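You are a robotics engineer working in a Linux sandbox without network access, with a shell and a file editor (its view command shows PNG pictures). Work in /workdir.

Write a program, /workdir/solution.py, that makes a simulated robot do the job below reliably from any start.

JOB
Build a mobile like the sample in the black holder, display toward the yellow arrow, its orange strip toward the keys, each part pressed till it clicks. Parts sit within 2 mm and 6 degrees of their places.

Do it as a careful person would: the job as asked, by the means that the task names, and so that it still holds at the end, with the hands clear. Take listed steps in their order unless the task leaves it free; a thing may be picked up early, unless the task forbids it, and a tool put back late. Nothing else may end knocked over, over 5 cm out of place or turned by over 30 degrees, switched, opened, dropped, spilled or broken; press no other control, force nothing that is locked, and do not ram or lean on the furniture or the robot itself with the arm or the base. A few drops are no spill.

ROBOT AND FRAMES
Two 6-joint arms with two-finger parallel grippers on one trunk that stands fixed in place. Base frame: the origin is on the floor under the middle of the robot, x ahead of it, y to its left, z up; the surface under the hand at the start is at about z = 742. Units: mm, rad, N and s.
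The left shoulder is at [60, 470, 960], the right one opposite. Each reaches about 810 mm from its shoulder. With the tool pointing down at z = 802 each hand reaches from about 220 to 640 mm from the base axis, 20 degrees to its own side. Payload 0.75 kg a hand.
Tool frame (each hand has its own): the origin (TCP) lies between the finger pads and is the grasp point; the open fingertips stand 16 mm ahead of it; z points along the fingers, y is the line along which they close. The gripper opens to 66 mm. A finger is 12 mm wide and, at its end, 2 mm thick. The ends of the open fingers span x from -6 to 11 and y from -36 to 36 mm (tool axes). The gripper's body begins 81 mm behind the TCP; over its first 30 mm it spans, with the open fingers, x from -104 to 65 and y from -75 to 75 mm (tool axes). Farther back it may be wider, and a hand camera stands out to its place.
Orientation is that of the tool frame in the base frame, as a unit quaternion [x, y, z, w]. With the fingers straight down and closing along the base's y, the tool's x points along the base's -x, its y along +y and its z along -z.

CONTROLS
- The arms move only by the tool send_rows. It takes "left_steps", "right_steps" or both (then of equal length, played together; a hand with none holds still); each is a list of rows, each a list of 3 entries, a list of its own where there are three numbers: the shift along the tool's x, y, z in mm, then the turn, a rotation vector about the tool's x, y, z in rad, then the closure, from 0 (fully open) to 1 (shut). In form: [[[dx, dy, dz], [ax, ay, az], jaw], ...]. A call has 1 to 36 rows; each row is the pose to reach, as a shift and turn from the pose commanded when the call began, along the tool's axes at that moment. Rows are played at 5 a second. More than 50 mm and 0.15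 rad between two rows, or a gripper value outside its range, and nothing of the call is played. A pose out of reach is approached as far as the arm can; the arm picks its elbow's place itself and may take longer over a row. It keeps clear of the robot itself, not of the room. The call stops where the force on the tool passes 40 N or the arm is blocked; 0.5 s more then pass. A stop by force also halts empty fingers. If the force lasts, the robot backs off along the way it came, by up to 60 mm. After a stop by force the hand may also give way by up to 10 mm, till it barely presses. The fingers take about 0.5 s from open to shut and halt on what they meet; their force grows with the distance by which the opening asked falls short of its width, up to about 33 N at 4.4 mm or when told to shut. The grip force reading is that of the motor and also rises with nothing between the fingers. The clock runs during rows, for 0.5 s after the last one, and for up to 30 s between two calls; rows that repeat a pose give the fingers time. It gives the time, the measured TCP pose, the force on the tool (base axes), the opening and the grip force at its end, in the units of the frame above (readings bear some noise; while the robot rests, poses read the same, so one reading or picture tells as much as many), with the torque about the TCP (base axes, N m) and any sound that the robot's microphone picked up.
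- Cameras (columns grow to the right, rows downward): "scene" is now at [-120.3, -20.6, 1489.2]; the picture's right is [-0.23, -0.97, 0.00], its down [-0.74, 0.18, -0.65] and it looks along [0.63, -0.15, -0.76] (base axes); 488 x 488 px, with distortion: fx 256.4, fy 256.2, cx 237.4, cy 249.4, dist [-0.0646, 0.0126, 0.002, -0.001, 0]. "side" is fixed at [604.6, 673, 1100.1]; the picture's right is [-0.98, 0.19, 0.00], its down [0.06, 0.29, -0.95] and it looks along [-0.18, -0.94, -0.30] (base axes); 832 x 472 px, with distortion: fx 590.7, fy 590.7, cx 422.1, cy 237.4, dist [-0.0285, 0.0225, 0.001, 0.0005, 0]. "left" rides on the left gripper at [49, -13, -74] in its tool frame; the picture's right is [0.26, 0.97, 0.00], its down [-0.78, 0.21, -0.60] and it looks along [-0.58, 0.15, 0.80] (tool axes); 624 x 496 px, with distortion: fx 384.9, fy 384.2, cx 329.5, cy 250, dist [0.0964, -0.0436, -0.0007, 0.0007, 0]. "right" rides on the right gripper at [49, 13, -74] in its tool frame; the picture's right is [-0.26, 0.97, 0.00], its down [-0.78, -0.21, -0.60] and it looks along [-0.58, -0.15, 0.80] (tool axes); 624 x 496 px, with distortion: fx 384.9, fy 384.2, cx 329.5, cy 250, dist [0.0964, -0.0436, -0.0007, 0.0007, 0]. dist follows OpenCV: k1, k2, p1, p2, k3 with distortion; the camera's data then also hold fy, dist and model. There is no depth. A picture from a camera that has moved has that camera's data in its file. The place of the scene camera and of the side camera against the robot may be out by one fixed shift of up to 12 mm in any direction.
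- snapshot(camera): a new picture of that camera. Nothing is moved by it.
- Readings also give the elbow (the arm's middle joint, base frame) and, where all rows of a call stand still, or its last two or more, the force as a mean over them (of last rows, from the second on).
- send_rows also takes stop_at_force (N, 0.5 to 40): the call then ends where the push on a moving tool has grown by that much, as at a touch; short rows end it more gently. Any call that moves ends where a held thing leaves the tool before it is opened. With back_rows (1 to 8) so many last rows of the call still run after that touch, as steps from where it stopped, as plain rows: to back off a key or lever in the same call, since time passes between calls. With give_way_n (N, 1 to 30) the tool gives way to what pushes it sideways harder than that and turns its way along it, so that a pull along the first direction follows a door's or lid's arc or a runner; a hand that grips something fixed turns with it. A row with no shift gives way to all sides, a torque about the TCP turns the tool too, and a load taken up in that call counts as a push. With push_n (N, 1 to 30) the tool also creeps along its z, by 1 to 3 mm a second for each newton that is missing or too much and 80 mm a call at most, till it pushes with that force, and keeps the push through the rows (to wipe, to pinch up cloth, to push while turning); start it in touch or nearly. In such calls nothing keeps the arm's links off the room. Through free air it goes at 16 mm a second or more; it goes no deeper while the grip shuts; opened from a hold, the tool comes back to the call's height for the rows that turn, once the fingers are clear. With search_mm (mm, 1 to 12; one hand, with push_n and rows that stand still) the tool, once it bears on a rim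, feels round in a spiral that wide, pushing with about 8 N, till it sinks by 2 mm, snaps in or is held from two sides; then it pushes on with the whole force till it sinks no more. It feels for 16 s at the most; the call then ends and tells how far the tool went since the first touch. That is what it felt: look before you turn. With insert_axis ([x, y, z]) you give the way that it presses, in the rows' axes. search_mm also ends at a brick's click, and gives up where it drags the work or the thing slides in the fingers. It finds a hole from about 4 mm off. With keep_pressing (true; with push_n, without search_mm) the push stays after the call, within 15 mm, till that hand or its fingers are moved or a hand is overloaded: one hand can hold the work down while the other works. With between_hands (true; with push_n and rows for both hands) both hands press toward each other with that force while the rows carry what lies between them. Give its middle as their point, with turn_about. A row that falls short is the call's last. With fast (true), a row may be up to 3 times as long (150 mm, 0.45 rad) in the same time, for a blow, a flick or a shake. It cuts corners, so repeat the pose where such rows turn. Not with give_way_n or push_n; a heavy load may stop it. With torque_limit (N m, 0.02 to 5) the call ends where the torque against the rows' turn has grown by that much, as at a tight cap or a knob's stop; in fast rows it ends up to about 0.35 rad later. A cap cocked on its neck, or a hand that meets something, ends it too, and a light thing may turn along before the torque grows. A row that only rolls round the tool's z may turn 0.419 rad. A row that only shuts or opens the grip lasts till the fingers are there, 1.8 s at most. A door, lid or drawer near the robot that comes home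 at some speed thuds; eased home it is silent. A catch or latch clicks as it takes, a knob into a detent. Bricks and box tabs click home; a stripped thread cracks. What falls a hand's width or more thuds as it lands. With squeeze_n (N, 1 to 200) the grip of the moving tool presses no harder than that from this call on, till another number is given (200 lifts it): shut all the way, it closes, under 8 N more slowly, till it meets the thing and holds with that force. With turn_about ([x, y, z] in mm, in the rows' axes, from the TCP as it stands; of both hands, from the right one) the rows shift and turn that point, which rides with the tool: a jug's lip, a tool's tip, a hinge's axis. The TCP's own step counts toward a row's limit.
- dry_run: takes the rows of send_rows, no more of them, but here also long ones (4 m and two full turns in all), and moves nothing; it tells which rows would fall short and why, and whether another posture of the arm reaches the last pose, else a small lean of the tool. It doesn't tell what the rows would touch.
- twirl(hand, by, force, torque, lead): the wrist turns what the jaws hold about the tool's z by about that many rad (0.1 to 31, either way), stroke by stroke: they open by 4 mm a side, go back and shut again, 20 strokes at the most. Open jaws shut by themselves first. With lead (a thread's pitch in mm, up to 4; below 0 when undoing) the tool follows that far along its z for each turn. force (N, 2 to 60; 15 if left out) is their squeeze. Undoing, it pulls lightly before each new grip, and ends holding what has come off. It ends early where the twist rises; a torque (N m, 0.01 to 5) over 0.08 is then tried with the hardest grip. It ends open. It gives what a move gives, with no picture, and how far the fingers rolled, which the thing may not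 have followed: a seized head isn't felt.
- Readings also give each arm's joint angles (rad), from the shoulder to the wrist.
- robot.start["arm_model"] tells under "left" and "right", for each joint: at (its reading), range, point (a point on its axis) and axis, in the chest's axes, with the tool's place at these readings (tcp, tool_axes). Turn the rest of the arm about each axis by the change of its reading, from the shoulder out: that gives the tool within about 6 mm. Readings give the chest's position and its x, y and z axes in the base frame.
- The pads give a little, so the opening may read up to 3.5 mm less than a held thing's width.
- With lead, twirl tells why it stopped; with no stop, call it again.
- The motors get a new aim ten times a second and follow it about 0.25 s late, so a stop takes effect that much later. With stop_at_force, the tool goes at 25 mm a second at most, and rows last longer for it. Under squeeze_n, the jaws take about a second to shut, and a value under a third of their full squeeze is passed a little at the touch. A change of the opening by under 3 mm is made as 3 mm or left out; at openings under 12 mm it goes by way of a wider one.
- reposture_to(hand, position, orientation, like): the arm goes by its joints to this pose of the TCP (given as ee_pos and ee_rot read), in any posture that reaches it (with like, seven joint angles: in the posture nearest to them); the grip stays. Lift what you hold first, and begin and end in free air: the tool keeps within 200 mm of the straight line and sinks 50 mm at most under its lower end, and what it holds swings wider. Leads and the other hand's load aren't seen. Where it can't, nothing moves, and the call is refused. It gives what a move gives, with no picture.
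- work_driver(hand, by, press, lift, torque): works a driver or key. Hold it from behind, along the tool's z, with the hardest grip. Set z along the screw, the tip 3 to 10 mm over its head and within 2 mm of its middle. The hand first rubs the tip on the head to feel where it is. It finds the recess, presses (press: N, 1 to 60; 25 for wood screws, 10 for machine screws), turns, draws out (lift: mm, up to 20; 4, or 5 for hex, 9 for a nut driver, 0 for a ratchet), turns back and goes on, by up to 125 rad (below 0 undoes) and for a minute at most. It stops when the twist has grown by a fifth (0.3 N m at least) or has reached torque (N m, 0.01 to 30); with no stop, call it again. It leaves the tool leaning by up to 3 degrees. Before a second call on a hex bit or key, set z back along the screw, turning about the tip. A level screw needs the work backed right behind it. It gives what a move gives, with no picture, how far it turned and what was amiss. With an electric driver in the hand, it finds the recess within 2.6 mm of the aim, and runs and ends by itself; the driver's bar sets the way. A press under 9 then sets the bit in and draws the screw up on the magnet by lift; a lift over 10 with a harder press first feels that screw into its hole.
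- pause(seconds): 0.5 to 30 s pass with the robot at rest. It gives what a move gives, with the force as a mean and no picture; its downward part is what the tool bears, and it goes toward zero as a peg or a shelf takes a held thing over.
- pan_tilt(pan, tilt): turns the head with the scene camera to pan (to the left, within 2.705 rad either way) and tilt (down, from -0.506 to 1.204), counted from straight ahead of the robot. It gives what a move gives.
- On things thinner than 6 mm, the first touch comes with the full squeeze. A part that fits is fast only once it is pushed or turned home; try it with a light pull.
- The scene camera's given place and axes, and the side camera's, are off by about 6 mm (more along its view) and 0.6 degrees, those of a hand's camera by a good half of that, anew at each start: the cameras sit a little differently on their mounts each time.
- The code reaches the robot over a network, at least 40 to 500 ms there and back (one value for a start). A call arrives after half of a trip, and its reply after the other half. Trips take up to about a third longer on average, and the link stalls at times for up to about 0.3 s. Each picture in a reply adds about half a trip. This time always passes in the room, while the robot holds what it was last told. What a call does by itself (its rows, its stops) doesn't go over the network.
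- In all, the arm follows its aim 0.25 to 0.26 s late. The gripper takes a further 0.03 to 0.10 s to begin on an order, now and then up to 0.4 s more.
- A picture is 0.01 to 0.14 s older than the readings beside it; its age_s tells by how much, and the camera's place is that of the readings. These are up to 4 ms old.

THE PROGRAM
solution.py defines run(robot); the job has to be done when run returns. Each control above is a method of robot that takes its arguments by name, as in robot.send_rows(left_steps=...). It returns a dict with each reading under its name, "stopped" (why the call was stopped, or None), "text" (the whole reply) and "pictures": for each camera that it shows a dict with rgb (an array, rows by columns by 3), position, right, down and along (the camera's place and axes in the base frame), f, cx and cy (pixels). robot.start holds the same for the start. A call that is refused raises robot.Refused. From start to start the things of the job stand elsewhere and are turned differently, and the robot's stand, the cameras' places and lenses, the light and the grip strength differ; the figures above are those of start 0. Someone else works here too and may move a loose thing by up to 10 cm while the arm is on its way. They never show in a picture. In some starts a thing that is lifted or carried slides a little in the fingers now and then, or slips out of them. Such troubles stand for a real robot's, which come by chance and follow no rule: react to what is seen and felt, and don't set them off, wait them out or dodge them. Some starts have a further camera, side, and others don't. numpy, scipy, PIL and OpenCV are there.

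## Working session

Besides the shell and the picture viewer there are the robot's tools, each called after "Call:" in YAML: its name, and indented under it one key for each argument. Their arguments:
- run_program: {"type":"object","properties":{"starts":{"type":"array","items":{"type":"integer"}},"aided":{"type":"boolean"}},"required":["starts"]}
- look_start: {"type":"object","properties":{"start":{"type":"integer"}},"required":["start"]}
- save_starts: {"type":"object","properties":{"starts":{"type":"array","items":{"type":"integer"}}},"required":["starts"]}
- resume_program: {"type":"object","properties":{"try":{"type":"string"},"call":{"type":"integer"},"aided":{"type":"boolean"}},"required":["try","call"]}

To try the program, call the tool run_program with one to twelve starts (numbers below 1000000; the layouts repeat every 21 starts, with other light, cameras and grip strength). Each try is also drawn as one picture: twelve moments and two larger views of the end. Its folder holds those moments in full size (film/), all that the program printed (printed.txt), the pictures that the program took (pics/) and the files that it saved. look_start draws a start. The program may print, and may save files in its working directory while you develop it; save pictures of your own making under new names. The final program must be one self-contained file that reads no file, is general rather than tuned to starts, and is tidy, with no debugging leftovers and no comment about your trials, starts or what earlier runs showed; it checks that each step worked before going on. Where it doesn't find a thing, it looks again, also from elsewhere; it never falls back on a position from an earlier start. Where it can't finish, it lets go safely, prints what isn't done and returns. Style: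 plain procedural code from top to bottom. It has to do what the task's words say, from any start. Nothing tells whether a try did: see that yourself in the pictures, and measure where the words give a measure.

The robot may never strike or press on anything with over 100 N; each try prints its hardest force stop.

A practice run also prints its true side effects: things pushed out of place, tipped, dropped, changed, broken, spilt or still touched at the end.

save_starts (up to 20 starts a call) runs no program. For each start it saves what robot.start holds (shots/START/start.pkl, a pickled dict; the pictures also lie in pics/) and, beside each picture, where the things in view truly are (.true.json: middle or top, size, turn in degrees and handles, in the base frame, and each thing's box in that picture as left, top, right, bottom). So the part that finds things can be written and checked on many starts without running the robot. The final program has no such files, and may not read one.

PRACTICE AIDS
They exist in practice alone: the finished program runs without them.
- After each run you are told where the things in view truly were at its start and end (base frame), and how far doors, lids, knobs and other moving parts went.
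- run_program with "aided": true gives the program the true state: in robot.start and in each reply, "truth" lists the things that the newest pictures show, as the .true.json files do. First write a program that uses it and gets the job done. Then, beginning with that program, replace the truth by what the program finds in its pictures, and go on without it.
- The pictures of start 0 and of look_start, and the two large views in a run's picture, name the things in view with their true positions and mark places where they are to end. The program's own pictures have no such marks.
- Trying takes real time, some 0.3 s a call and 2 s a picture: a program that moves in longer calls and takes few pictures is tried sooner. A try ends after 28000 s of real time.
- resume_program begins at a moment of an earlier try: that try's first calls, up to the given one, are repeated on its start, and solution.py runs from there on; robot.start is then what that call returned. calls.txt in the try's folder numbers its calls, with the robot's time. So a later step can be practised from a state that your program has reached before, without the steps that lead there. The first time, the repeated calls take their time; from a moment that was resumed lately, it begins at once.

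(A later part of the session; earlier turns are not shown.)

View /workdir/tmp/scene0.png

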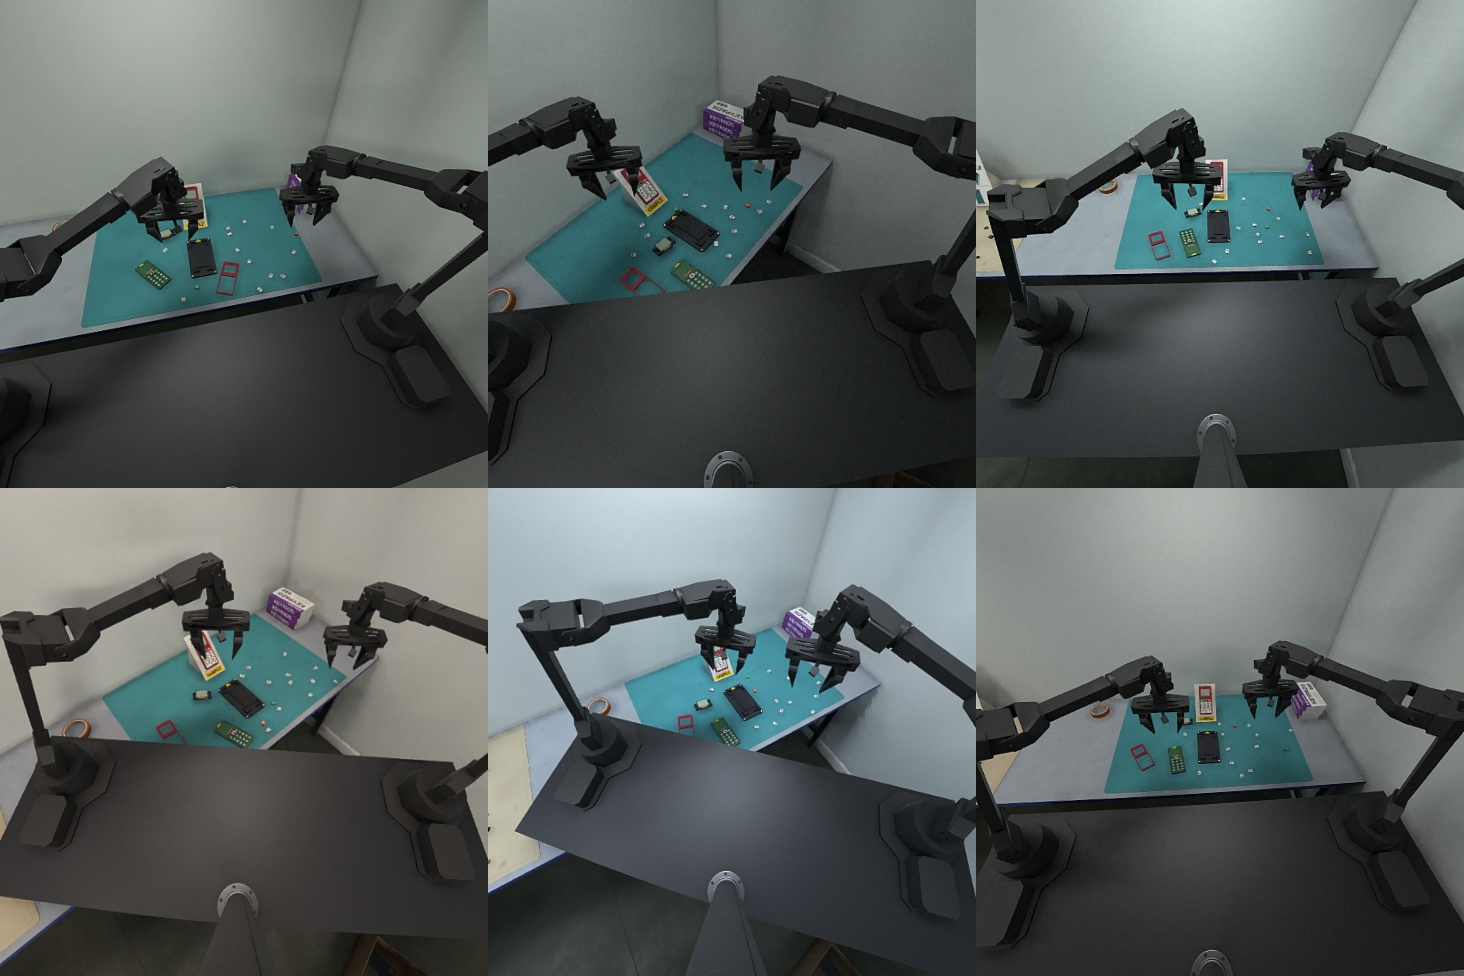

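View /workdir/tmp/scene6.png

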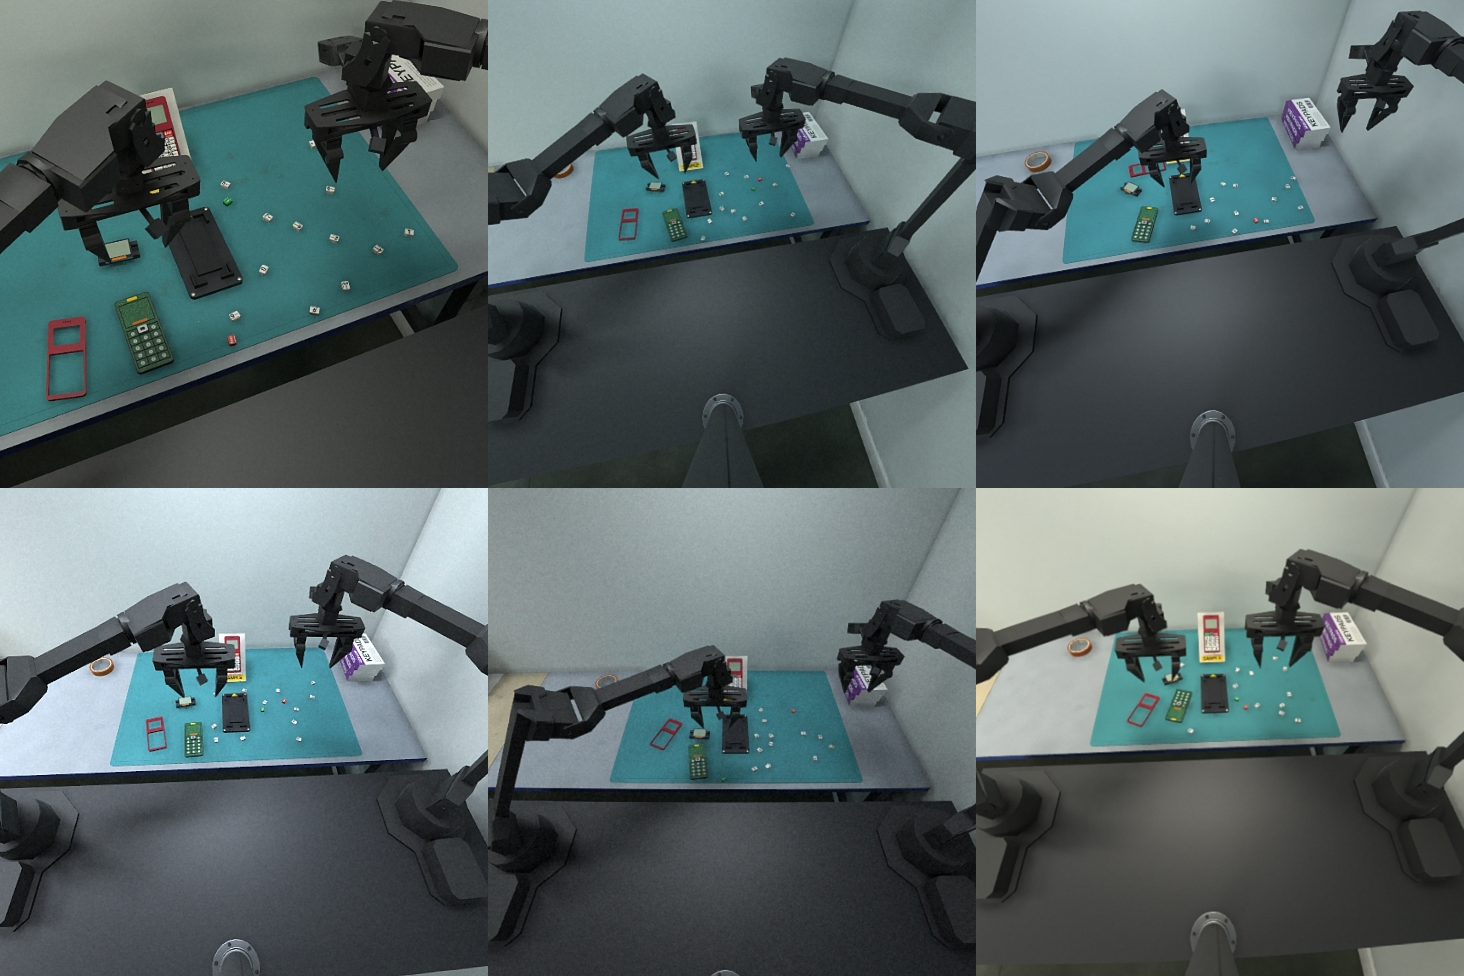

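View /workdir/tmp/scene12.png

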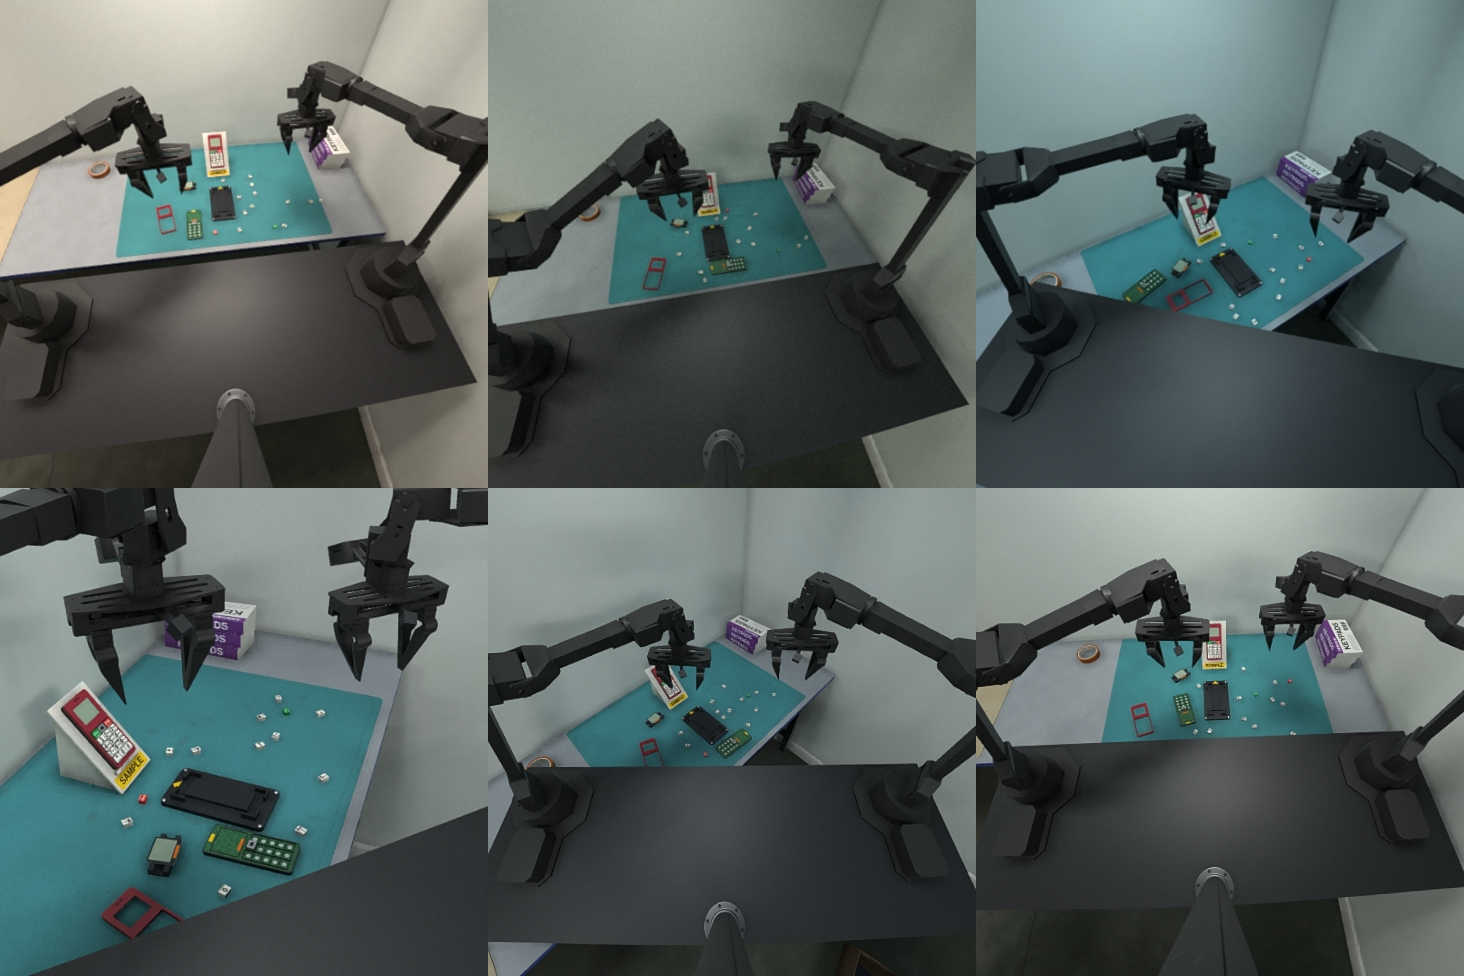

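Call:
look_start:
  start: 11

```text
clock: 0.0
left_ee_pos: [333.7, 114.7, 988.8]
left_ee_rot: [0.003, 1.0, 0.009, -0.007]
left_ft_force: [-0.2, -0.5, 0.5]
left_ft_torque: [0.0, 0.03, 0.0]
left_width: 65.9
left_gripper_force: 0.1
left_joint angles: [0.915, 0.337, 0.0, 1.351, 0.0, 1.478, 0.908]
left_elbow: [155.0, 347.0, 1224.0]
right_ee_pos: [313.3, -163.3, 1049.4]
right_ee_rot: [-0.003, 1.0, -0.008, -0.006]
right_ft_force: [-0.2, 0.6, -0.2]
right_ft_torque: [-0.01, -0.06, 0.0]
right_width: 65.9
right_gripper_force: 0.1
right_joint angles: [0.88, 0.143, 0.0, 1.424, 0.0, 1.593, 0.874]
right_elbow: [125.2, -391.0, 1248.1]
chest position: [-0.1, 0.1, 960.1]
chest axes: [[1.0, 0.0, 0.0], [0.0, 1.0, 0.0], [0.0, 0.0, 1.0]]
head pan, tilt: [-0.04, 1.031]
pictures: runs/003_start11/pics/000_scene.png, runs/003_start11/pics/000_right.png, runs/003_start11/pics/000_left.png, runs/003_start11/pics/000_side.png
```

```bash
cd /workdir; python3 -c "
import pickle,numpy as np,json,cv2
for cam in ['left','right']:
  rows=[]
  for i in range(21):
    s=pickle.load(open(f'shots/{i}/start.pkl','rb'))
    rows.append(s['pictures'][cam]['rgb'])
  for k in range(0,21,6):
    ims=rows[k:k+6]
    while len(ims)<6: ims.append(np.zeros_like(ims[0]))
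    m=np.vstack([np.hstack(ims[:3]),np.hstack(ims[3:])])
    cv2.imwrite(f'tmp/{cam}{k}.png',m[...,::-1])
"
```

```text
(no output)
```

View /workdir/tmp/left6.png

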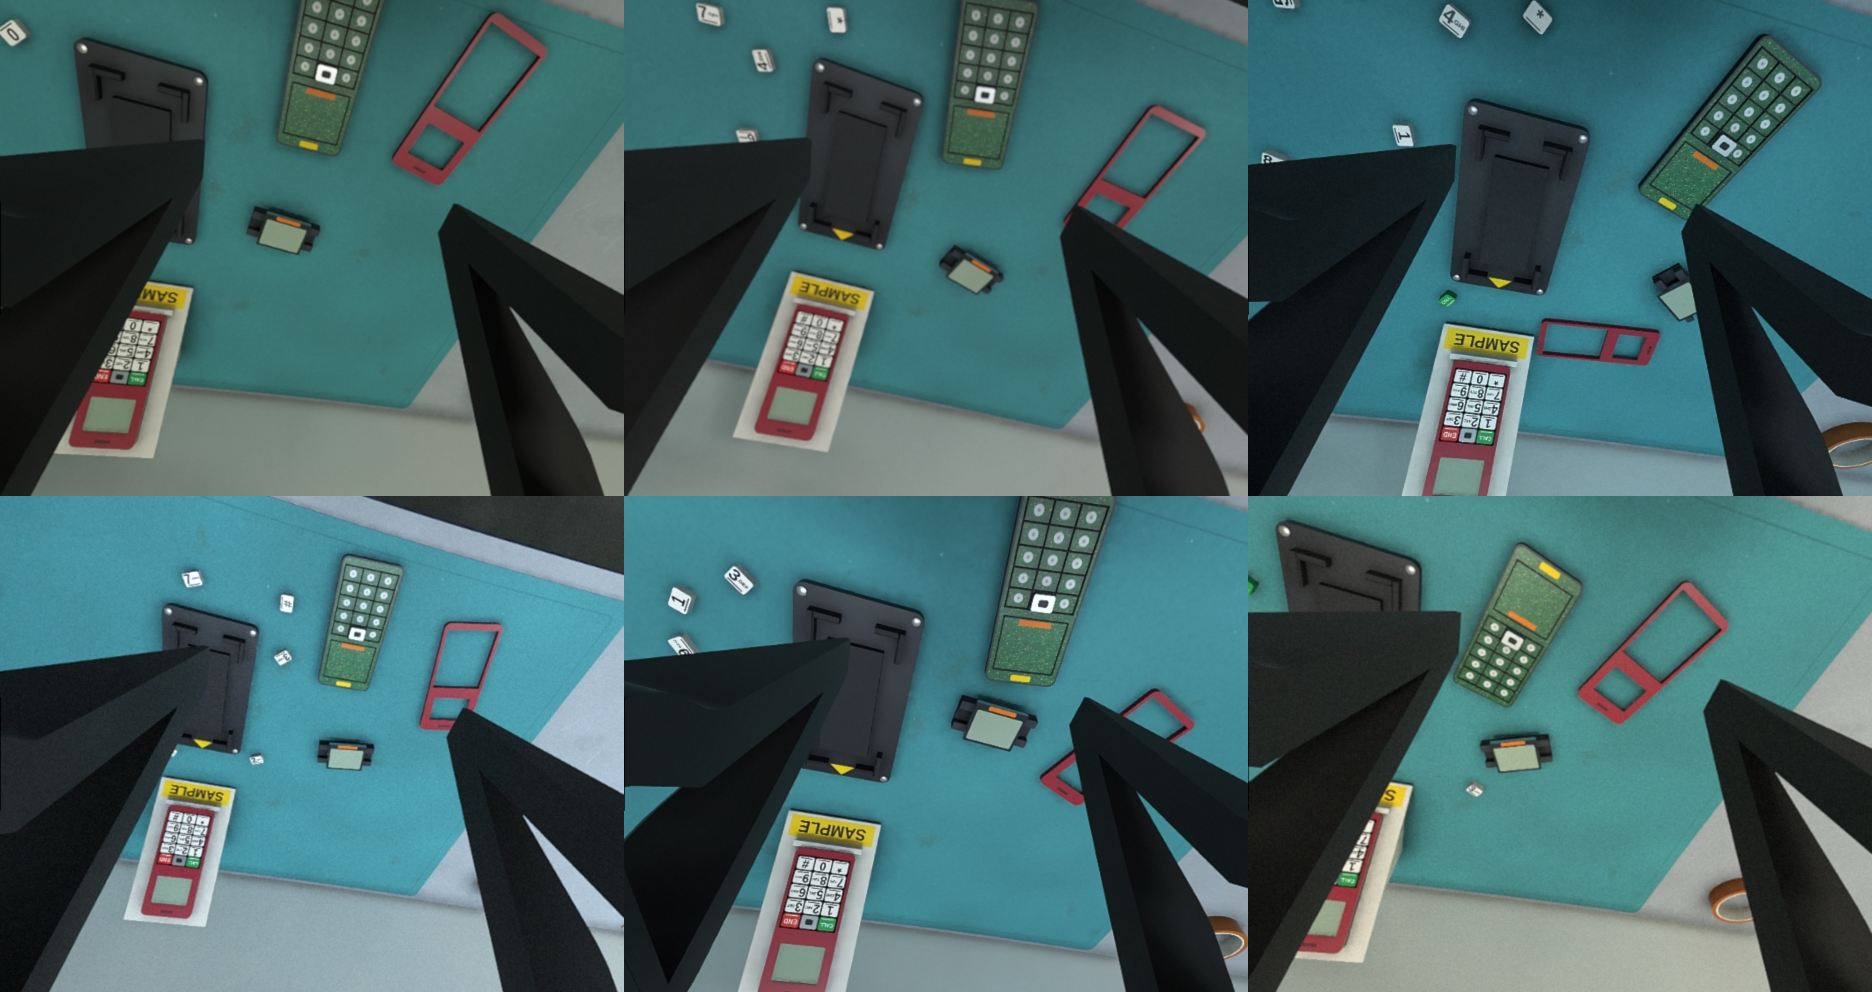

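View /workdir/runs/003_start11/pics/000_side.png

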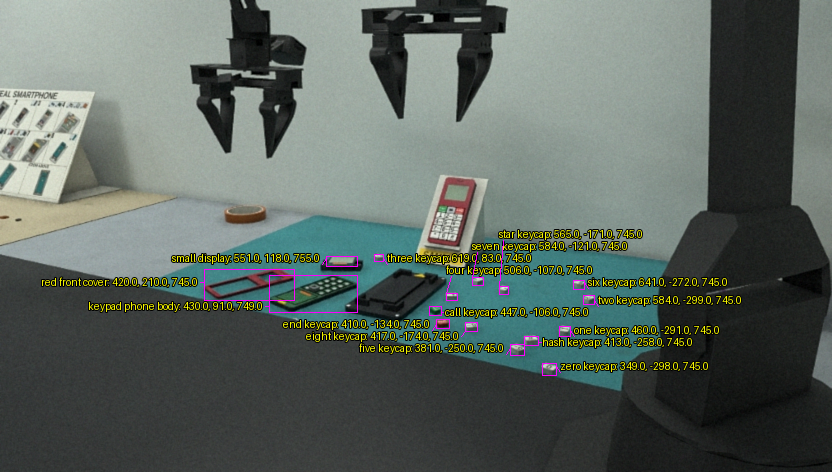

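```bash
cd /workdir; cat > dev.py <<'EOF'
import numpy as np, pickle, time
from scipy.spatial.transform import Rotation as Rot
LOG=[]
class W:
    pass
def pose(r,h):
    return np.array(r[h+'_ee_pos'],float), Rot.from_quat(r[h+'_ee_rot']).as_matrix()
def down(yaw):
    # tool x points along -x at yaw 0
    return Rot.from_euler('z',yaw,degrees=True).as_matrix()@np.diag([-1.,1,-1])
def rec(tag,r):
    W.r=r
    LOG.append((tag,r))
    return r
def rows_to(p0,R0,p,R,jaw,step=40,astep=0.13,hold=0):
    d=R0.T@(p-p0); a=Rot.from_matrix(R0.T@R).as_rotvec()
    n=int(max(1,np.ceil(np.linalg.norm(d)/step),np.ceil(np.linalg.norm(a)/astep)))
    rows=[[(d*k/n).tolist(),(a*k/n).tolist(),jaw] for k in range(1,n+1)]
    return rows+[rows[-1]]*hold
def go(robot,h,p,R,jaw=0,tag='go',**kw):
    p0,R0=pose(W.r,h)
    rows=rows_to(p0,R0,np.array(p,float),R,jaw)
    t=time.time()
    r=rec(tag,robot.send_rows(**{h+'_steps':rows},**kw))
    p1,R1=pose(r,h)
    print(tag,'n',len(rows),'err',np.round(p1-p,1),np.round(np.degrees(Rot.from_matrix(R1@R.T).as_rotvec()),2),'F',r[h+'_ft_force'],r['stopped'],list(r['pictures']),'%.1fs'%(time.time()-t),r['clock'])
    return r
def snap(robot,cam,tag='snap'):
    t=time.time()
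    r=rec(tag,robot.snapshot(camera=cam))
    return r
def save(name='log.pkl'):
    pickle.dump(LOG,open(name,'wb'))
EOF
cat > solution.py <<'EOF'
import sys
sys.path.insert(0,'/workdir')
from dev import *
import os
def run(robot):
    print(os.getcwd(), os.listdir('.'))
    rec('start',robot.start)
    print([m for m in dir(robot) if not m.startswith('_')])
    r=go(robot,'left',[420,140,900],down(0))
    print(r['text'])
    print(r.keys())
    r=go(robot,'left',[420,140,900],down(0))
    r=snap(robot,'left'); print(r['text']); print(r.keys()); print(r.get('truth'))
    go(robot,'left',[438,146,820],down(39)); go(robot,'left',[438,146,820],down(39)); snap(robot,'left')
    go(robot,'left',[438,146,790],down(39)); snap(robot,'left')
    go(robot,'left',[460,0,830],down(0)); go(robot,'left',[460,0,830],down(0)); snap(robot,'left')
    go(robot,'left',[600,91,830],down(15)); go(robot,'left',[600,91,830],down(15)); snap(robot,'left')
    go(robot,'left',[539,98,800],down(0),jaw=0.7); snap(robot,'left')
    go(robot,'left',[539,98,775],down(0),jaw=0.7); snap(robot,'left')
    go(robot,'left',[539,98,850],down(0),jaw=1); snap(robot,'left')
    save()
EOF
```

```text
(no output)
```

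Call:
run_program:
  starts: [0]
  aided: true

```text
start 0: the program crashed; ended at 3 s after 3 calls; force stops 0; side effects: none; picture: runs/004_start0/film.png
truly, at the start (base frame, mm): keypad phone body middle [438.0, 146.0, 749.0], turned -51.0 degrees; small display middle [618.0, 91.0, 755.0], turned -74.0 degrees; call keycap middle [353.0, 1.0, 745.0], turned 52.0 degrees; end keycap middle [517.0, -417.0, 745.0], turned 163.0 degrees; one keycap middle [426.0, -372.0, 745.0], turned -48.0 degrees; two keycap middle [627.0, -231.0, 745.0], turned -168.0 degrees; three keycap middle [344.0, -256.0, 745.0], turned 147.0 degrees; four keycap middle [569.0, -333.0, 745.0], turned 0.0 degrees; five keycap middle [332.0, -296.0, 745.0], turned -147.0 degrees; six keycap middle [602.0, -158.0, 745.0], turned 93.0 degrees; seven keycap middle [482.0, -167.0, 745.0], turned -166.0 degrees; eight keycap middle [314.0, 50.0, 745.0], turned -2.0 degrees; nine keycap middle [420.0, -198.0, 745.0], turned 152.0 degrees; star keycap middle [570.0, -156.0, 745.0], turned 108.0 degrees; zero keycap middle [539.0, 98.0, 745.0], turned 138.0 degrees; hash keycap middle [297.0, -202.0, 745.0], turned -150.0 degrees
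truly, at the end (base frame, mm): keypad phone body middle [438.0, 146.0, 749.0], turned -51.0 degrees; small display middle [618.0, 91.0, 755.0], turned -74.0 degrees; call keycap middle [353.0, 1.0, 745.0], turned 52.0 degrees; end keycap middle [517.0, -417.0, 745.0], turned 163.0 degrees; one keycap middle [426.0, -372.0, 745.0], turned -48.0 degrees; two keycap middle [627.0, -231.0, 745.0], turned -168.0 degrees; three keycap middle [344.0, -256.0, 745.0], turned 147.0 degrees; four keycap middle [569.0, -333.0, 745.0], turned 0.0 degrees; five keycap middle [332.0, -296.0, 745.0], turned -147.0 degrees; six keycap middle [602.0, -158.0, 745.0], turned 93.0 degrees; seven keycap middle [482.0, -167.0, 745.0], turned -166.0 degrees; eight keycap middle [314.0, 50.0, 745.0], turned -2.0 degrees; nine keycap middle [420.0, -198.0, 745.0], turned 152.0 degrees; star keycap middle [570.0, -156.0, 745.0], turned 108.0 degrees; zero keycap middle [539.0, 98.0, 745.0], turned 138.0 degrees; hash keycap middle [297.0, -202.0, 745.0], turned -150.0 degrees
0, -417.0, 745.0], 'size': [15.0, 11.0, 7.0], 'yaw': 163.0, 'tilt': 0, 'foot_top_z': [742.0, 749.0]}, {'name': 'one keycap', 'centre': [426.0, -372.0, 745.0], 'size': [15.0, 11.0, 7.0], 'yaw': -48.0, 'tilt': 0, 'foot_top_z': [742.0, 749.0]}, {'name': 'two keycap', 'centre': [627.0, -231.0, 745.0], 'size': [15.0, 11.0, 7.0], 'yaw': -168.0, 'tilt': 0, 'foot_top_z': [742.0, 749.0]}, {'name': 'three keycap', 'centre': [344.0, -256.0, 745.0], 'size': [15.0, 11.0, 7.0], 'yaw': 147.0, 'tilt': 0, 'foot_top_z': [742.0, 749.0]}, {'name': 'four keycap', 'centre': [569.0, -333.0, 745.0], 'size': [15.0, 11.0, 7.0], 'yaw': 0.0, 'tilt': 0, 'foot_top_z': [742.0, 749.0]}, {'name': 'five keycap', 'centre': [332.0, -296.0, 745.0], 'size':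 [15.0, 11.0, 7.0], 'yaw': -147.0, 'tilt': 0, 'foot_top_z': [742.0, 749.0]}, {'name': 'six keycap', 'centre': [602.0, -158.0, 745.0], 'size': [15.0, 11.0, 7.0], 'yaw': 93.0, 'tilt': 0, 'foot_top_z': [742.0, 749.0]}, {'name': 'seven keycap', 'centre': [482.0, -167.0, 745.0], 'size': [15.0, 11.0, 7.0], 'yaw': -166.0, 'tilt': 0, 'foot_top_z': [742.0, 749.0]}, {'name': 'eight keycap', 'centre': [314.0, 50.0, 745.0], 'size': [15.0, 11.0, 7.0], 'yaw': -2.0, 'tilt': 0, 'foot_top_z': [742.0, 749.0]}, {'name': 'nine keycap', 'centre': [420.0, -198.0, 745.0], 'size': [15.0, 11.0, 7.0], 'yaw': 152.0, 'tilt': 0, 'foot_top_z': [742.0, 749.0]}, {'name': 'star keycap', 'centre': [570.0, -156.0, 745.0], 'size': [15.0, 11.0, 7.0], 'yaw': 108.0, 'tilt': 0, 'foot_top_z': [742.0, 749.0]}, {'name': 'zero keycap', 'centre': [539.0, 98.0, 745.0], 'size': [15.0, 11.0, 7.0], 'yaw': 138.0, 'tilt': 0, 'foot_top_z': [742.0, 749.0]}, {'name': 'hash keycap', 'centre': [297.0, -202.0, 745.0], 'size': [15.0, 11.0, 7.0], 'yaw': -150.0, 'tilt': 0, 'foot_top_z': [742.0, 749.0]}]
Traceback (most recent call last):
  File "solution.py", line 14, in run
    go(robot,'left',[438,146,820],down(39)); go(robot,'left',[438,146,820],down(39)); snap(robot,'left')
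    ~~^^^^^^^^^^^^^^^^^^^^^^^^^^^^^^^^^^^^^
  File "/workdir/dev.py", line 21, in go
    p0,R0=pose(W.r,h)
          ~~~~^^^^^^^
  File "/workdir/dev.py", line 7, in pose
    return np.array(r[h+'_ee_pos'],float), Rot.from_quat(r[h+'_ee_rot']).as_matrix()
                    ~^^^^^^^^^^^^^
KeyError: 'left_ee_pos'
```

```bash
cd /workdir; ls -R runs/004_start0; cut -c1-400 runs/004_start0/printed.txt; cat runs/004_start0/calls.txt
```

```text
runs/004_start0:
calls.txt
film
film.png
pics
printed.txt
solution.py

runs/004_start0/film:
00_0s.png
01_0s.png
02_0s.png
03_0s.png
04_0s.png
05_0s.png
06_3s.png
07_3s.png
08_3s.png
09_3s.png
10_3s.png
11_3s.png

runs/004_start0/pics:
000_left.json
000_left.png
000_right.json
000_right.png
000_scene.json
000_scene.png
000_side.json
000_side.png
003_left.json
003_left.png
/workdir/runs/004_start0 ['.link', 'solution.py', 'printed.txt', 'pics']
['Refused', 'start']
go n 5 err [-0.3 -0.7 -5.2] [0.34 0.57 0.23] F [3.9, -5.5, -0.5] None [] 1.2s 1.8
clock: 1.8
left_ee_pos: [419.7, 139.3, 894.8]
left_ee_rot: [-0.002, 1.0, 0.003, -0.005]
left_ft_force: [3.9, -5.5, -0.5]
left_ft_torque: [0.06, 0.0, 0.06]
left_width: 65.9
left_gripper_force: 0.1
left_joint angles: [0.742, 0.541, 0.0, 1.342, 0.003, 1.272, 0.744]
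left_elbow: [212.2, 331.1, 1187.2]
right_ee_pos: [353.4, -327.2, 986.9]
right_ee_rot: [-0.002, 1.0, -0.005, -0.008]
right_ft_force: [-0.5, -0.6, -0.6]
right_ft_torque: [0.06, 0.0, 0.04]
right_width: 65.9
right_gripper_force: 0.0
right_joint angles: [0.454, -0.065, 0.0, 1.894, -0.002, 1.332, 0.45]
right_elbow: [96.1, -451.9, 1263.1]
left joints allow a turn about the tool's z of: [3.665, -2.269]
chest position: [-0.1, -0.0, 960.0]
chest axes: [[1.0, 0.0, 0.0], [0.0, 1.0, 0.0], [0.0, 0.0, 1.0]]
head pan, tilt: [-0.234, 0.864]
dict_keys(['stopped', 'text', 'clock', 'left_ee_pos', 'left_ee_rot', 'left_ft_force', 'left_ft_torque', 'left_width', 'left_gripper_force', 'left_joint angles', 'left_elbow', 'right_ee_pos', 'right_ee_rot', 'right_ft_force', 'right_ft_torque', 'right_width', 'right_gripper_force', 'right_joint angles', 'right_elbow', "left joints allow a turn about the tool's z of", 'chest position', 'chest axes',
go n 1 err [-0.8 -1.  -0.7] [-0.34  0.23  0.11] F [5.2, -5.2, -0.6] None [] 0.6s 2.8
taken
dict_keys(['stopped', 'text', 'taken', 'truth', 'pictures'])
[{'name': 'keypad phone body', 'centre': [438.0, 146.0, 749.0], 'size': [58.0, 132.0, 14.0], 'yaw': -51.0, 'tilt': 0, 'foot_top_z': [742.0, 756.0]}, {'name': 'small display', 'centre': [618.0, 91.0, 755.0], 'size': [46.0, 40.0, 4.0], 'yaw': -74.0, 'tilt': 0, 'foot_top_z': [753.0, 757.0]}, {'name': 'call keycap', 'centre': [353.0, 1.0, 745.0], 'size': [15.0, 11.0, 7.0], 'yaw': 52.0, 'tilt': 0, 'foo
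Traceback (most recent call last):
  File "solution.py", line 14, in run
    go(robot,'left',[438,146,820],down(39)); go(robot,'left',[438,146,820],down(39)); snap(robot,'left')
    ~~^^^^^^^^^^^^^^^^^^^^^^^^^^^^^^^^^^^^^
  File "/workdir/dev.py", line 21, in go
    p0,R0=pose(W.r,h)
          ~~~~^^^^^^^
  File "/workdir/dev.py", line 7, in pose
    return np.array(r[h+'_ee_pos'],float), Rot.from_quat(r[h+'_ee_rot']).as_matrix()
                    ~^^^^^^^^^^^^^
KeyError: 'left_ee_pos'
1 1.8 s send_rows
2 2.8 s send_rows
3 3.1 s snapshot
```

```bash
cd /workdir; python3 - <<'EOF'
s=open('dev.py').read()
s=s.replace("""    W.r=r
    LOG.append((tag,r))""","""    if 'left_ee_pos' in r: W.r=r
    else: r['reading']={k:v for k,v in W.r.items() if k not in('pictures','truth')}
    LOG.append((tag,r))""")
open('dev.py','w').write(s)
s=open('solution.py').read()
s=s.replace("; print(r.get('truth'))","").replace("    print(r['text'])\n    print(r.keys())\n","")
open('solution.py','w').write(s)
EOF
```

```text
(no output)
```

Call:
run_program:
  starts: [0]
  aided: true

```text
start 0: the program ran to its end; ended at 20 s after 20 calls; force stops 0; side effects: none; picture: runs/005_start0/film.png
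truly, at the start (base frame, mm): keypad phone body middle [438.0, 146.0, 749.0], turned -51.0 degrees; small display middle [618.0, 91.0, 755.0], turned -74.0 degrees; call keycap middle [353.0, 1.0, 745.0], turned 52.0 degrees; end keycap middle [517.0, -417.0, 745.0], turned 163.0 degrees; one keycap middle [426.0, -372.0, 745.0], turned -48.0 degrees; two keycap middle [627.0, -231.0, 745.0], turned -168.0 degrees; three keycap middle [344.0, -256.0, 745.0], turned 147.0 degrees; four keycap middle [569.0, -333.0, 745.0], turned 0.0 degrees; five keycap middle [332.0, -296.0, 745.0], turned -147.0 degrees; six keycap middle [602.0, -158.0, 745.0], turned 93.0 degrees; seven keycap middle [482.0, -167.0, 745.0], turned -166.0 degrees; eight keycap middle [314.0, 50.0, 745.0], turned -2.0 degrees; nine keycap middle [420.0, -198.0, 745.0], turned 152.0 degrees; star keycap middle [570.0, -156.0, 745.0], turned 108.0 degrees; zero keycap middle [539.0, 98.0, 745.0], turned 138.0 degrees; hash keycap middle [297.0, -202.0, 745.0], turned -150.0 degrees
truly, at the end (base frame, mm): keypad phone body middle [438.0, 146.0, 749.0], turned -51.0 degrees; small display middle [618.0, 91.0, 755.0], turned -74.0 degrees; call keycap middle [353.0, 1.0, 745.0], turned 52.0 degrees; end keycap middle [517.0, -417.0, 745.0], turned 163.0 degrees; one keycap middle [426.0, -372.0, 745.0], turned -48.0 degrees; two keycap middle [627.0, -231.0, 745.0], turned -168.0 degrees; three keycap middle [344.0, -256.0, 745.0], turned 147.0 degrees; four keycap middle [569.0, -333.0, 745.0], turned 0.0 degrees; five keycap middle [332.0, -296.0, 745.0], turned -147.0 degrees; six keycap middle [602.0, -158.0, 745.0], turned 93.0 degrees; seven keycap middle [482.0, -167.0, 745.0], turned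 -166.0 degrees; eight keycap middle [314.0, 50.0, 745.0], turned -2.0 degrees; nine keycap middle [420.0, -198.0, 745.0], turned 152.0 degrees; star keycap middle [570.0, -156.0, 745.0], turned 108.0 degrees; zero keycap middle [539.0, 98.0, 745.0], turned 138.0 degrees; hash keycap middle [297.0, -202.0, 745.0], turned -150.0 degrees
/workdir/runs/005_start0 ['.link', 'solution.py', 'printed.txt', 'pics']
['Refused', 'start']
go n 5 err [-0.3  0.1 -5.7] [0.23 0.69 0.34] F [3.9, -5.5, -0.5] None [] 1.5s 1.8
go n 1 err [ 0.4  0.3 -0.7] [-0.11  0.11  0.34] F [5.3, -4.8, -0.7] None [] 0.8s 2.8
taken
dict_keys(['stopped', 'text', 'taken', 'truth', 'pictures', 'reading'])
go n 6 err [ 0.6 -4.9 12.9] [-1.07 -1.11 -1.08] F [-0.2, 0.1, 0.6] None [] 1.5s 5.2
go n 1 err [-0.1 -1.4 -0.7] [-0.11 -0.04 -0.1 ] F [-1.5, 0.2, 1.1] None [] 1.6s 6.2
go n 1 err [ 0.1 -1.4  0.7] [-0.18 -0.18 -0.1 ] F [1.2, 0.3, 1.9] None [] 1.1s 7.8
go n 6 err [ 0.8 22.5 -1.6] [0.46 0.   5.39] F [-4.7, 4.3, 2.4] None [] 1.7s 10.3
go n 1 err [ 1.8 21.1 -1.1] [-0.23 -0.34  4.81] F [-0.4, 0.3, 2.3] None [] 1.2s 11.4
go n 4 err [-134.6  -67.5   -1.4] [ -0.3   -0.39 -10.3 ] F [-2.4, 2.0, 2.3] None [] 1.0s 12.9
go n 4 err [-129.4  -60.3  -11.6] [ 0.31  0.27 -9.61] F [-3.9, 3.2, 2.1] None [] 1.1s 14.1
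go n 3 err [-2.   3.8 -7.3] [0.   0.23 0.69] F [4.6, -3.6, -1.5] None [] 1.4s 16.0
go n 1 err [-2.5  3.9 17.9] [0.   0.34 0.46] F [0.7, -0.4, -1.8] None [] 1.0s 17.5
go n 2 err [ -2.5   3.8 -39.5] [-0.11  0.23  0.34] F [6.9, -5.0, -1.4] None [] 1.4s 19.6
```

```bash
cd /workdir; ls runs/005_start0/pics; python3 -c "
import cv2,glob,numpy as np
f=sorted(glob.glob('runs/005_start0/pics/0[0-9][0-9]_left.png'))[1:]
ims=[cv2.imread(x) for x in f]
print(f)
while len(ims)<9: ims.append(ims[0]*0)
cv2.imwrite('tmp/a.png',np.vstack([np.hstack(ims[i:i+3]) for i in (0,3,6)]))
"
```

```text
000_left.json
000_left.png
000_right.json
000_right.png
000_scene.json
000_scene.png
000_side.json
000_side.png
003_left.json
003_left.png
007_left.json
007_left.png
009_left.json
009_left.png
013_left.json
013_left.png
016_left.json
016_left.png
019_left.json
019_left.png
021_left.json
021_left.png
023_left.json
023_left.png
['runs/005_start0/pics/003_left.png', 'runs/005_start0/pics/007_left.png', 'runs/005_start0/pics/009_left.png', 'runs/005_start0/pics/013_left.png', 'runs/005_start0/pics/016_left.png', 'runs/005_start0/pics/019_left.png', 'runs/005_start0/pics/021_left.png', 'runs/005_start0/pics/023_left.png']
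```

View /workdir/tmp/a.png

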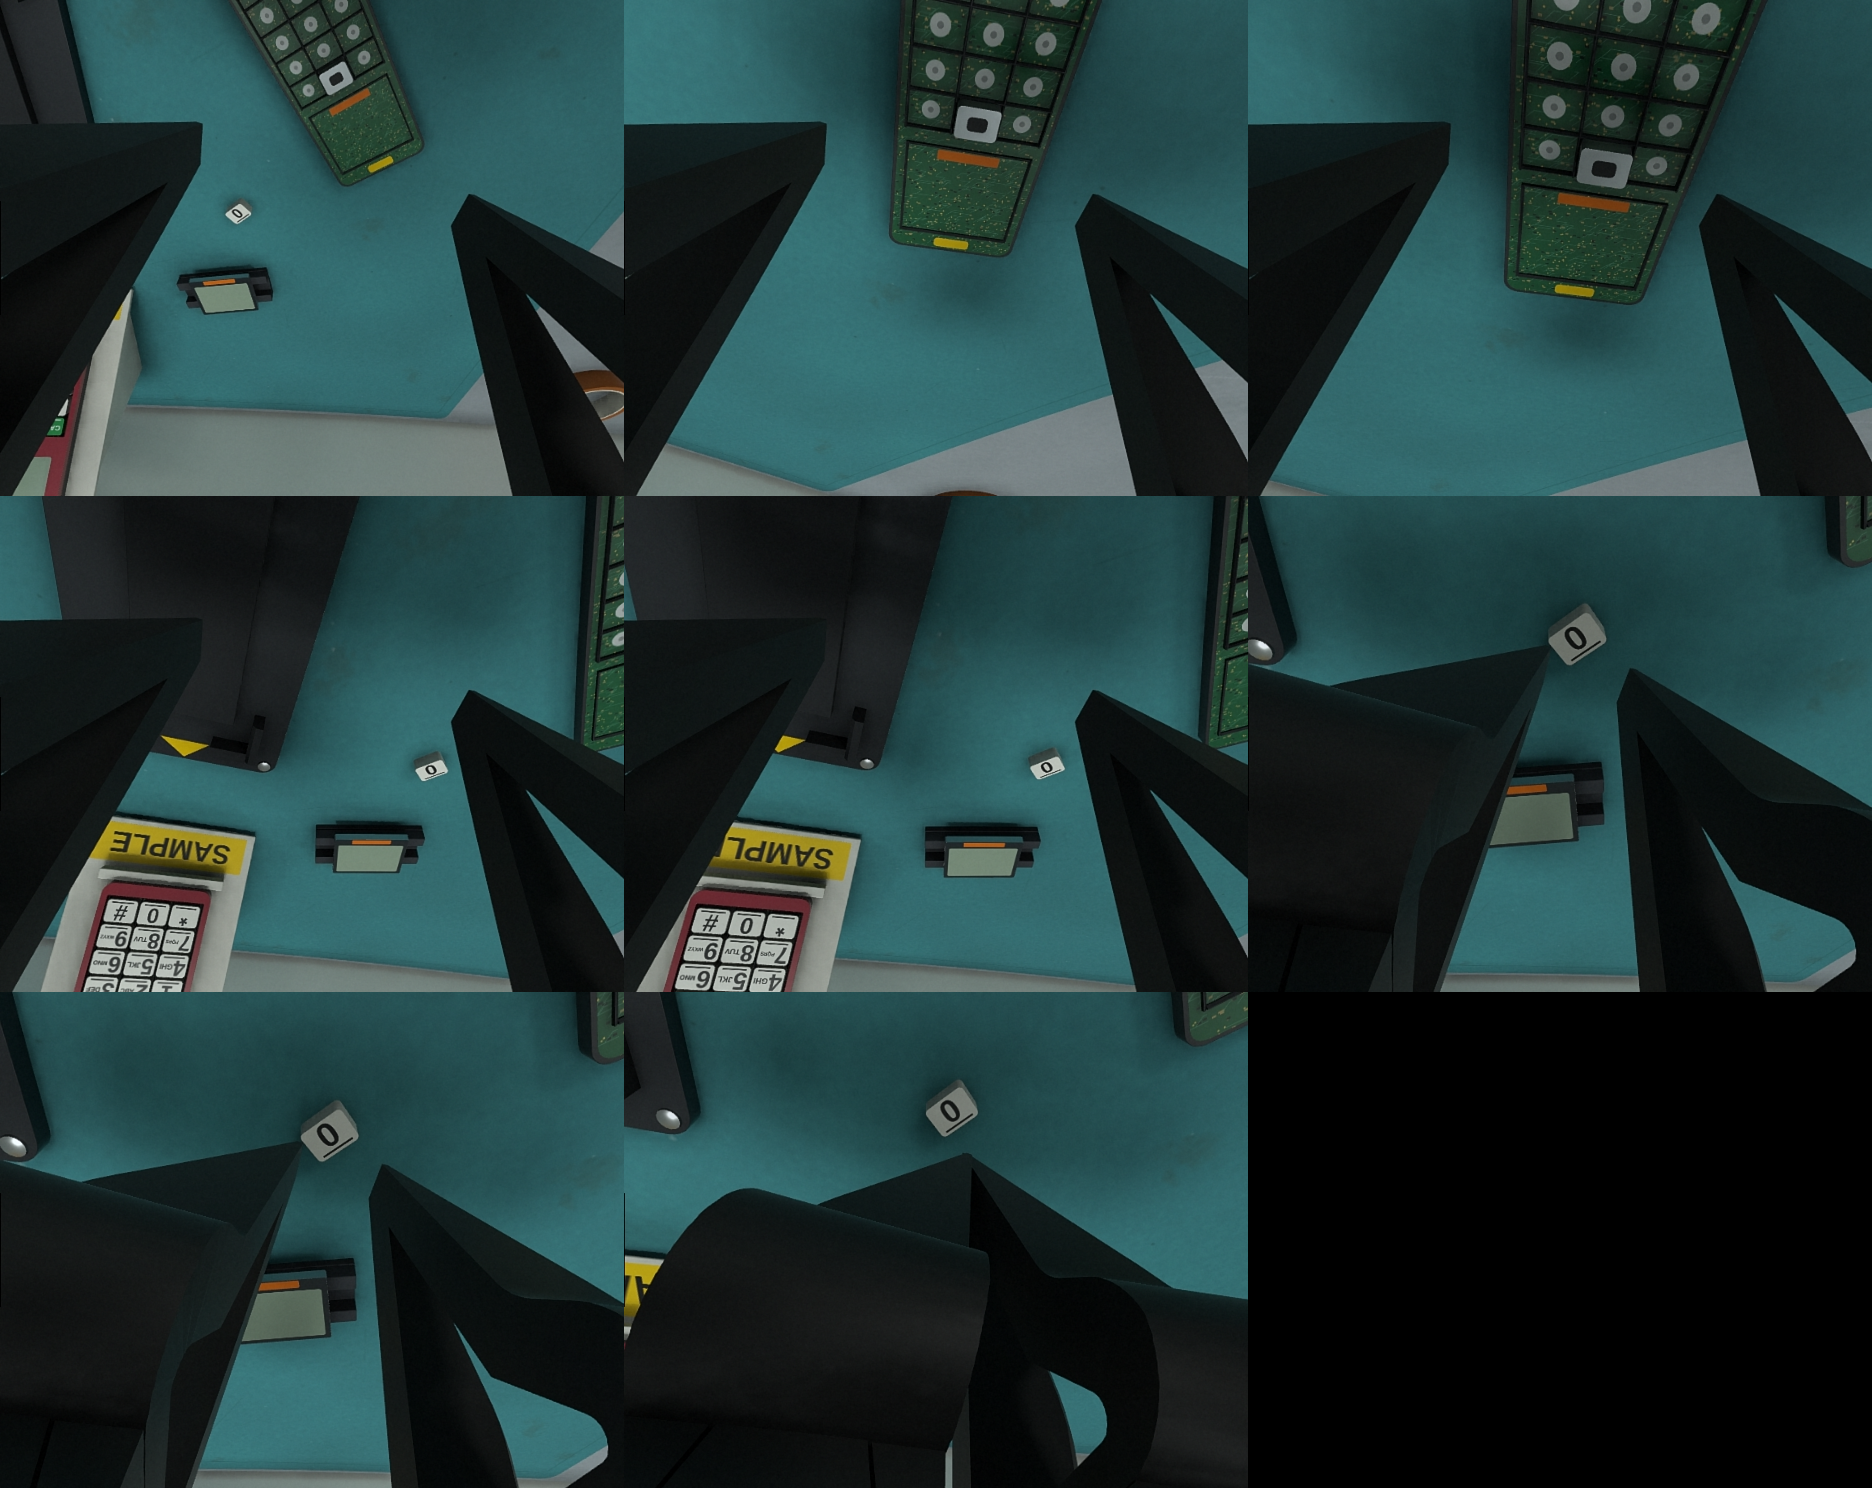

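```bash
cd /workdir; cat > vis.py <<'EOF'
import numpy as np, cv2, pickle, json
def camof(p):
    R=np.array([p['right'],p['down'],p['along']],float).T
    u,_,vt=np.linalg.svd(R); R=u@vt
    K=np.array([[p['f'],0,p['cx']],[0,p.get('fy',p['f']),p['cy']],[0,0,1.]])
    return dict(R=R,t=np.array(p['position'],float),K=K,dist=np.array(p.get('dist',np.zeros(5)),float))
def project(c,P):
    P=np.asarray(P,float); q=(P-c['t'])@c['R']
    z=np.maximum(q[...,2],1e-3)
    x,y=q[...,0]/z,q[...,1]/z
    k1,k2,p1,p2,k3=c['dist']; r2=np.minimum(x*x+y*y,2.2)
    f=1+k1*r2+k2*r2*r2+k3*r2**3
    xd=x*f+2*p1*x*y+p2*(r2+2*x*x); yd=y*f+p1*(r2+2*y*y)+2*p2*x*y
    return np.stack([c['K'][0,0]*xd+c['K'][0,2],c['K'][1,1]*yd+c['K'][1,2]],-1)
def rays(c,uv):
    uv=np.asarray(uv,float).reshape(-1,1,2)
    n=cv2.undistortPointsIter(uv,c['K'],c['dist'],None,None,(3,30,1e-9)).reshape(-1,2)
    return np.c_[n,np.ones(len(n))]@c['R'].T
def onplane(c,uv,z):
    d=rays(c,uv); return c['t']+d*((z-c['t'][2])/d[:,2])[:,None]
def ortho(c,img,o,ex,ey,w,h,s):
    # pixel (i,j) -> o+ex*(i-(w-1)/2)/s+ey*(j-(h-1)/2)/s
    i,j=np.meshgrid((np.arange(w)-(w-1)/2)/s,(np.arange(h)-(h-1)/2)/s)
    P=np.asarray(o,float)+i[...,None]*np.asarray(ex,float)+j[...,None]*np.asarray(ey,float)
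    uv=project(c,P).astype(np.float32)
    return cv2.remap(img,uv[...,0],uv[...,1],cv2.INTER_CUBIC)
EOF
python3 -c "
from vis import *
ims=[]
for i in range(21):
    s=pickle.load(open(f'shots/{i}/start.pkl','rb'))
    p=s['pictures']['scene']; c=camof(p)
    sc=0.42
    im=ortho(c,p['rgb'],[470,-50,748],[0,-1,0],[-1,0,0],400,270,sc).copy()
    f=lambda x,y:(int(199.5-(y+50)*sc),int(134.5-(x-470)*sc))
    for y in (470,-470):
        cv2.circle(im,f(60,y),int(603*sc),(255,255,0),1)
    cv2.putText(im,str(i),(5,20),0,0.7,(255,0,0),2)
    ims.append(im)
    t=json.load(open(f'shots/{i}/pics/000_scene.true.json'))['things']
    d=lambda x:(int(np.hypot(x['centre'][0]-60,x['centre'][1]-470)),int(np.hypot(x['centre'][0]-60,x['centre'][1]+470)))
    print(i,[(x['name'].split()[0],d(x)) for x in t if 'keycap' not in x['name']],'caps far:',[d(x) for x in t if 'keycap' in x['name'] and min(d(x))>590])
while len(ims)<24: ims.append(ims[0]*0)
cv2.imwrite('tmp/a.png',np.vstack([np.hstack(ims[i:i+4]) for i in range(0,24,4)])[...,::-1])
"
```

```text
0 [('keypad', (497, 722)), ('small', (674, 791))] caps far: [(901, 615), (829, 625), (807, 598), (606, 743)]
1 [('keypad', (472, 549)), ('small', (470, 672))] caps far: [(604, 721), (671, 650), (674, 736)]
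2 [('keypad', (509, 650)), ('small', (628, 737))] caps far: [(844, 655), (691, 749)]
3 [('keypad', (471, 561)), ('small', (468, 748))] caps far: [(645, 698), (790, 596), (697, 716), (864, 704), (703, 607)]
4 [('keypad', (395, 639)), ('small', (377, 789))] caps far: [(622, 778), (596, 695), (869, 626), (662, 876), (645, 601), (721, 759), (767, 687)]
5 [('keypad', (514, 677)), ('small', (699, 788))] caps far: [(827, 616), (745, 608), (787, 669), (634, 731)]
6 [('keypad', (478, 651)), ('small', (593, 736))] caps far: [(771, 618), (805, 644), (983, 599)]
7 [('keypad', (516, 618)), ('small', (612, 771))] caps far: [(820, 601)]
8 [('keypad', (479, 663)), ('small', (568, 779))] caps far: [(764, 663)]
9 [('keypad', (475, 659)), ('small', (570, 775))] caps far: [(667, 719), (748, 658)]
10 [('keypad', (484, 639)), ('small', (557, 697))] caps far: [(799, 631)]
11 [('keypad', (529, 672)), ('small', (604, 766)), ('red', (444, 769))] caps far: [(679, 786), (942, 613), (789, 629)]
12 [('keypad', (507, 644)), ('small', (639, 777))] caps far: [(749, 687), (839, 630)]
13 [('keypad', (632, 438)), ('small', (645, 720))] caps far: [(827, 617), (758, 612), (622, 659)]
14 [('keypad', (259, 829)), ('small', (385, 775))] caps far: [(632, 692), (724, 668)]
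15 [('keypad', (502, 565)), ('small', (431, 688)), ('red', (324, 699))] caps far: [(847, 621), (724, 609), (763, 595), (671, 707), (808, 650), (886, 661), (655, 750)]
16 [('keypad', (566, 501)), ('small', (414, 816)), ('red', (299, 751))] caps far: [(750, 604), (598, 596), (714, 607), (637, 601), (786, 599), (596, 633), (714, 710), (618, 684)]
17 [('keypad', (476, 626)), ('small', (572, 722))] caps far: []
18 [('keypad', (505, 555)), ('small', (435, 729))] caps far: [(727, 655), (774, 678), (881, 615), (853, 663), (698, 600), (932, 704)]
19 [('keypad', (519, 668)), ('small', (615, 794))] caps far: [(911, 615)]
20 [('keypad', (541, 662)), ('small', (594, 792))] caps far: [(758, 595)]
```

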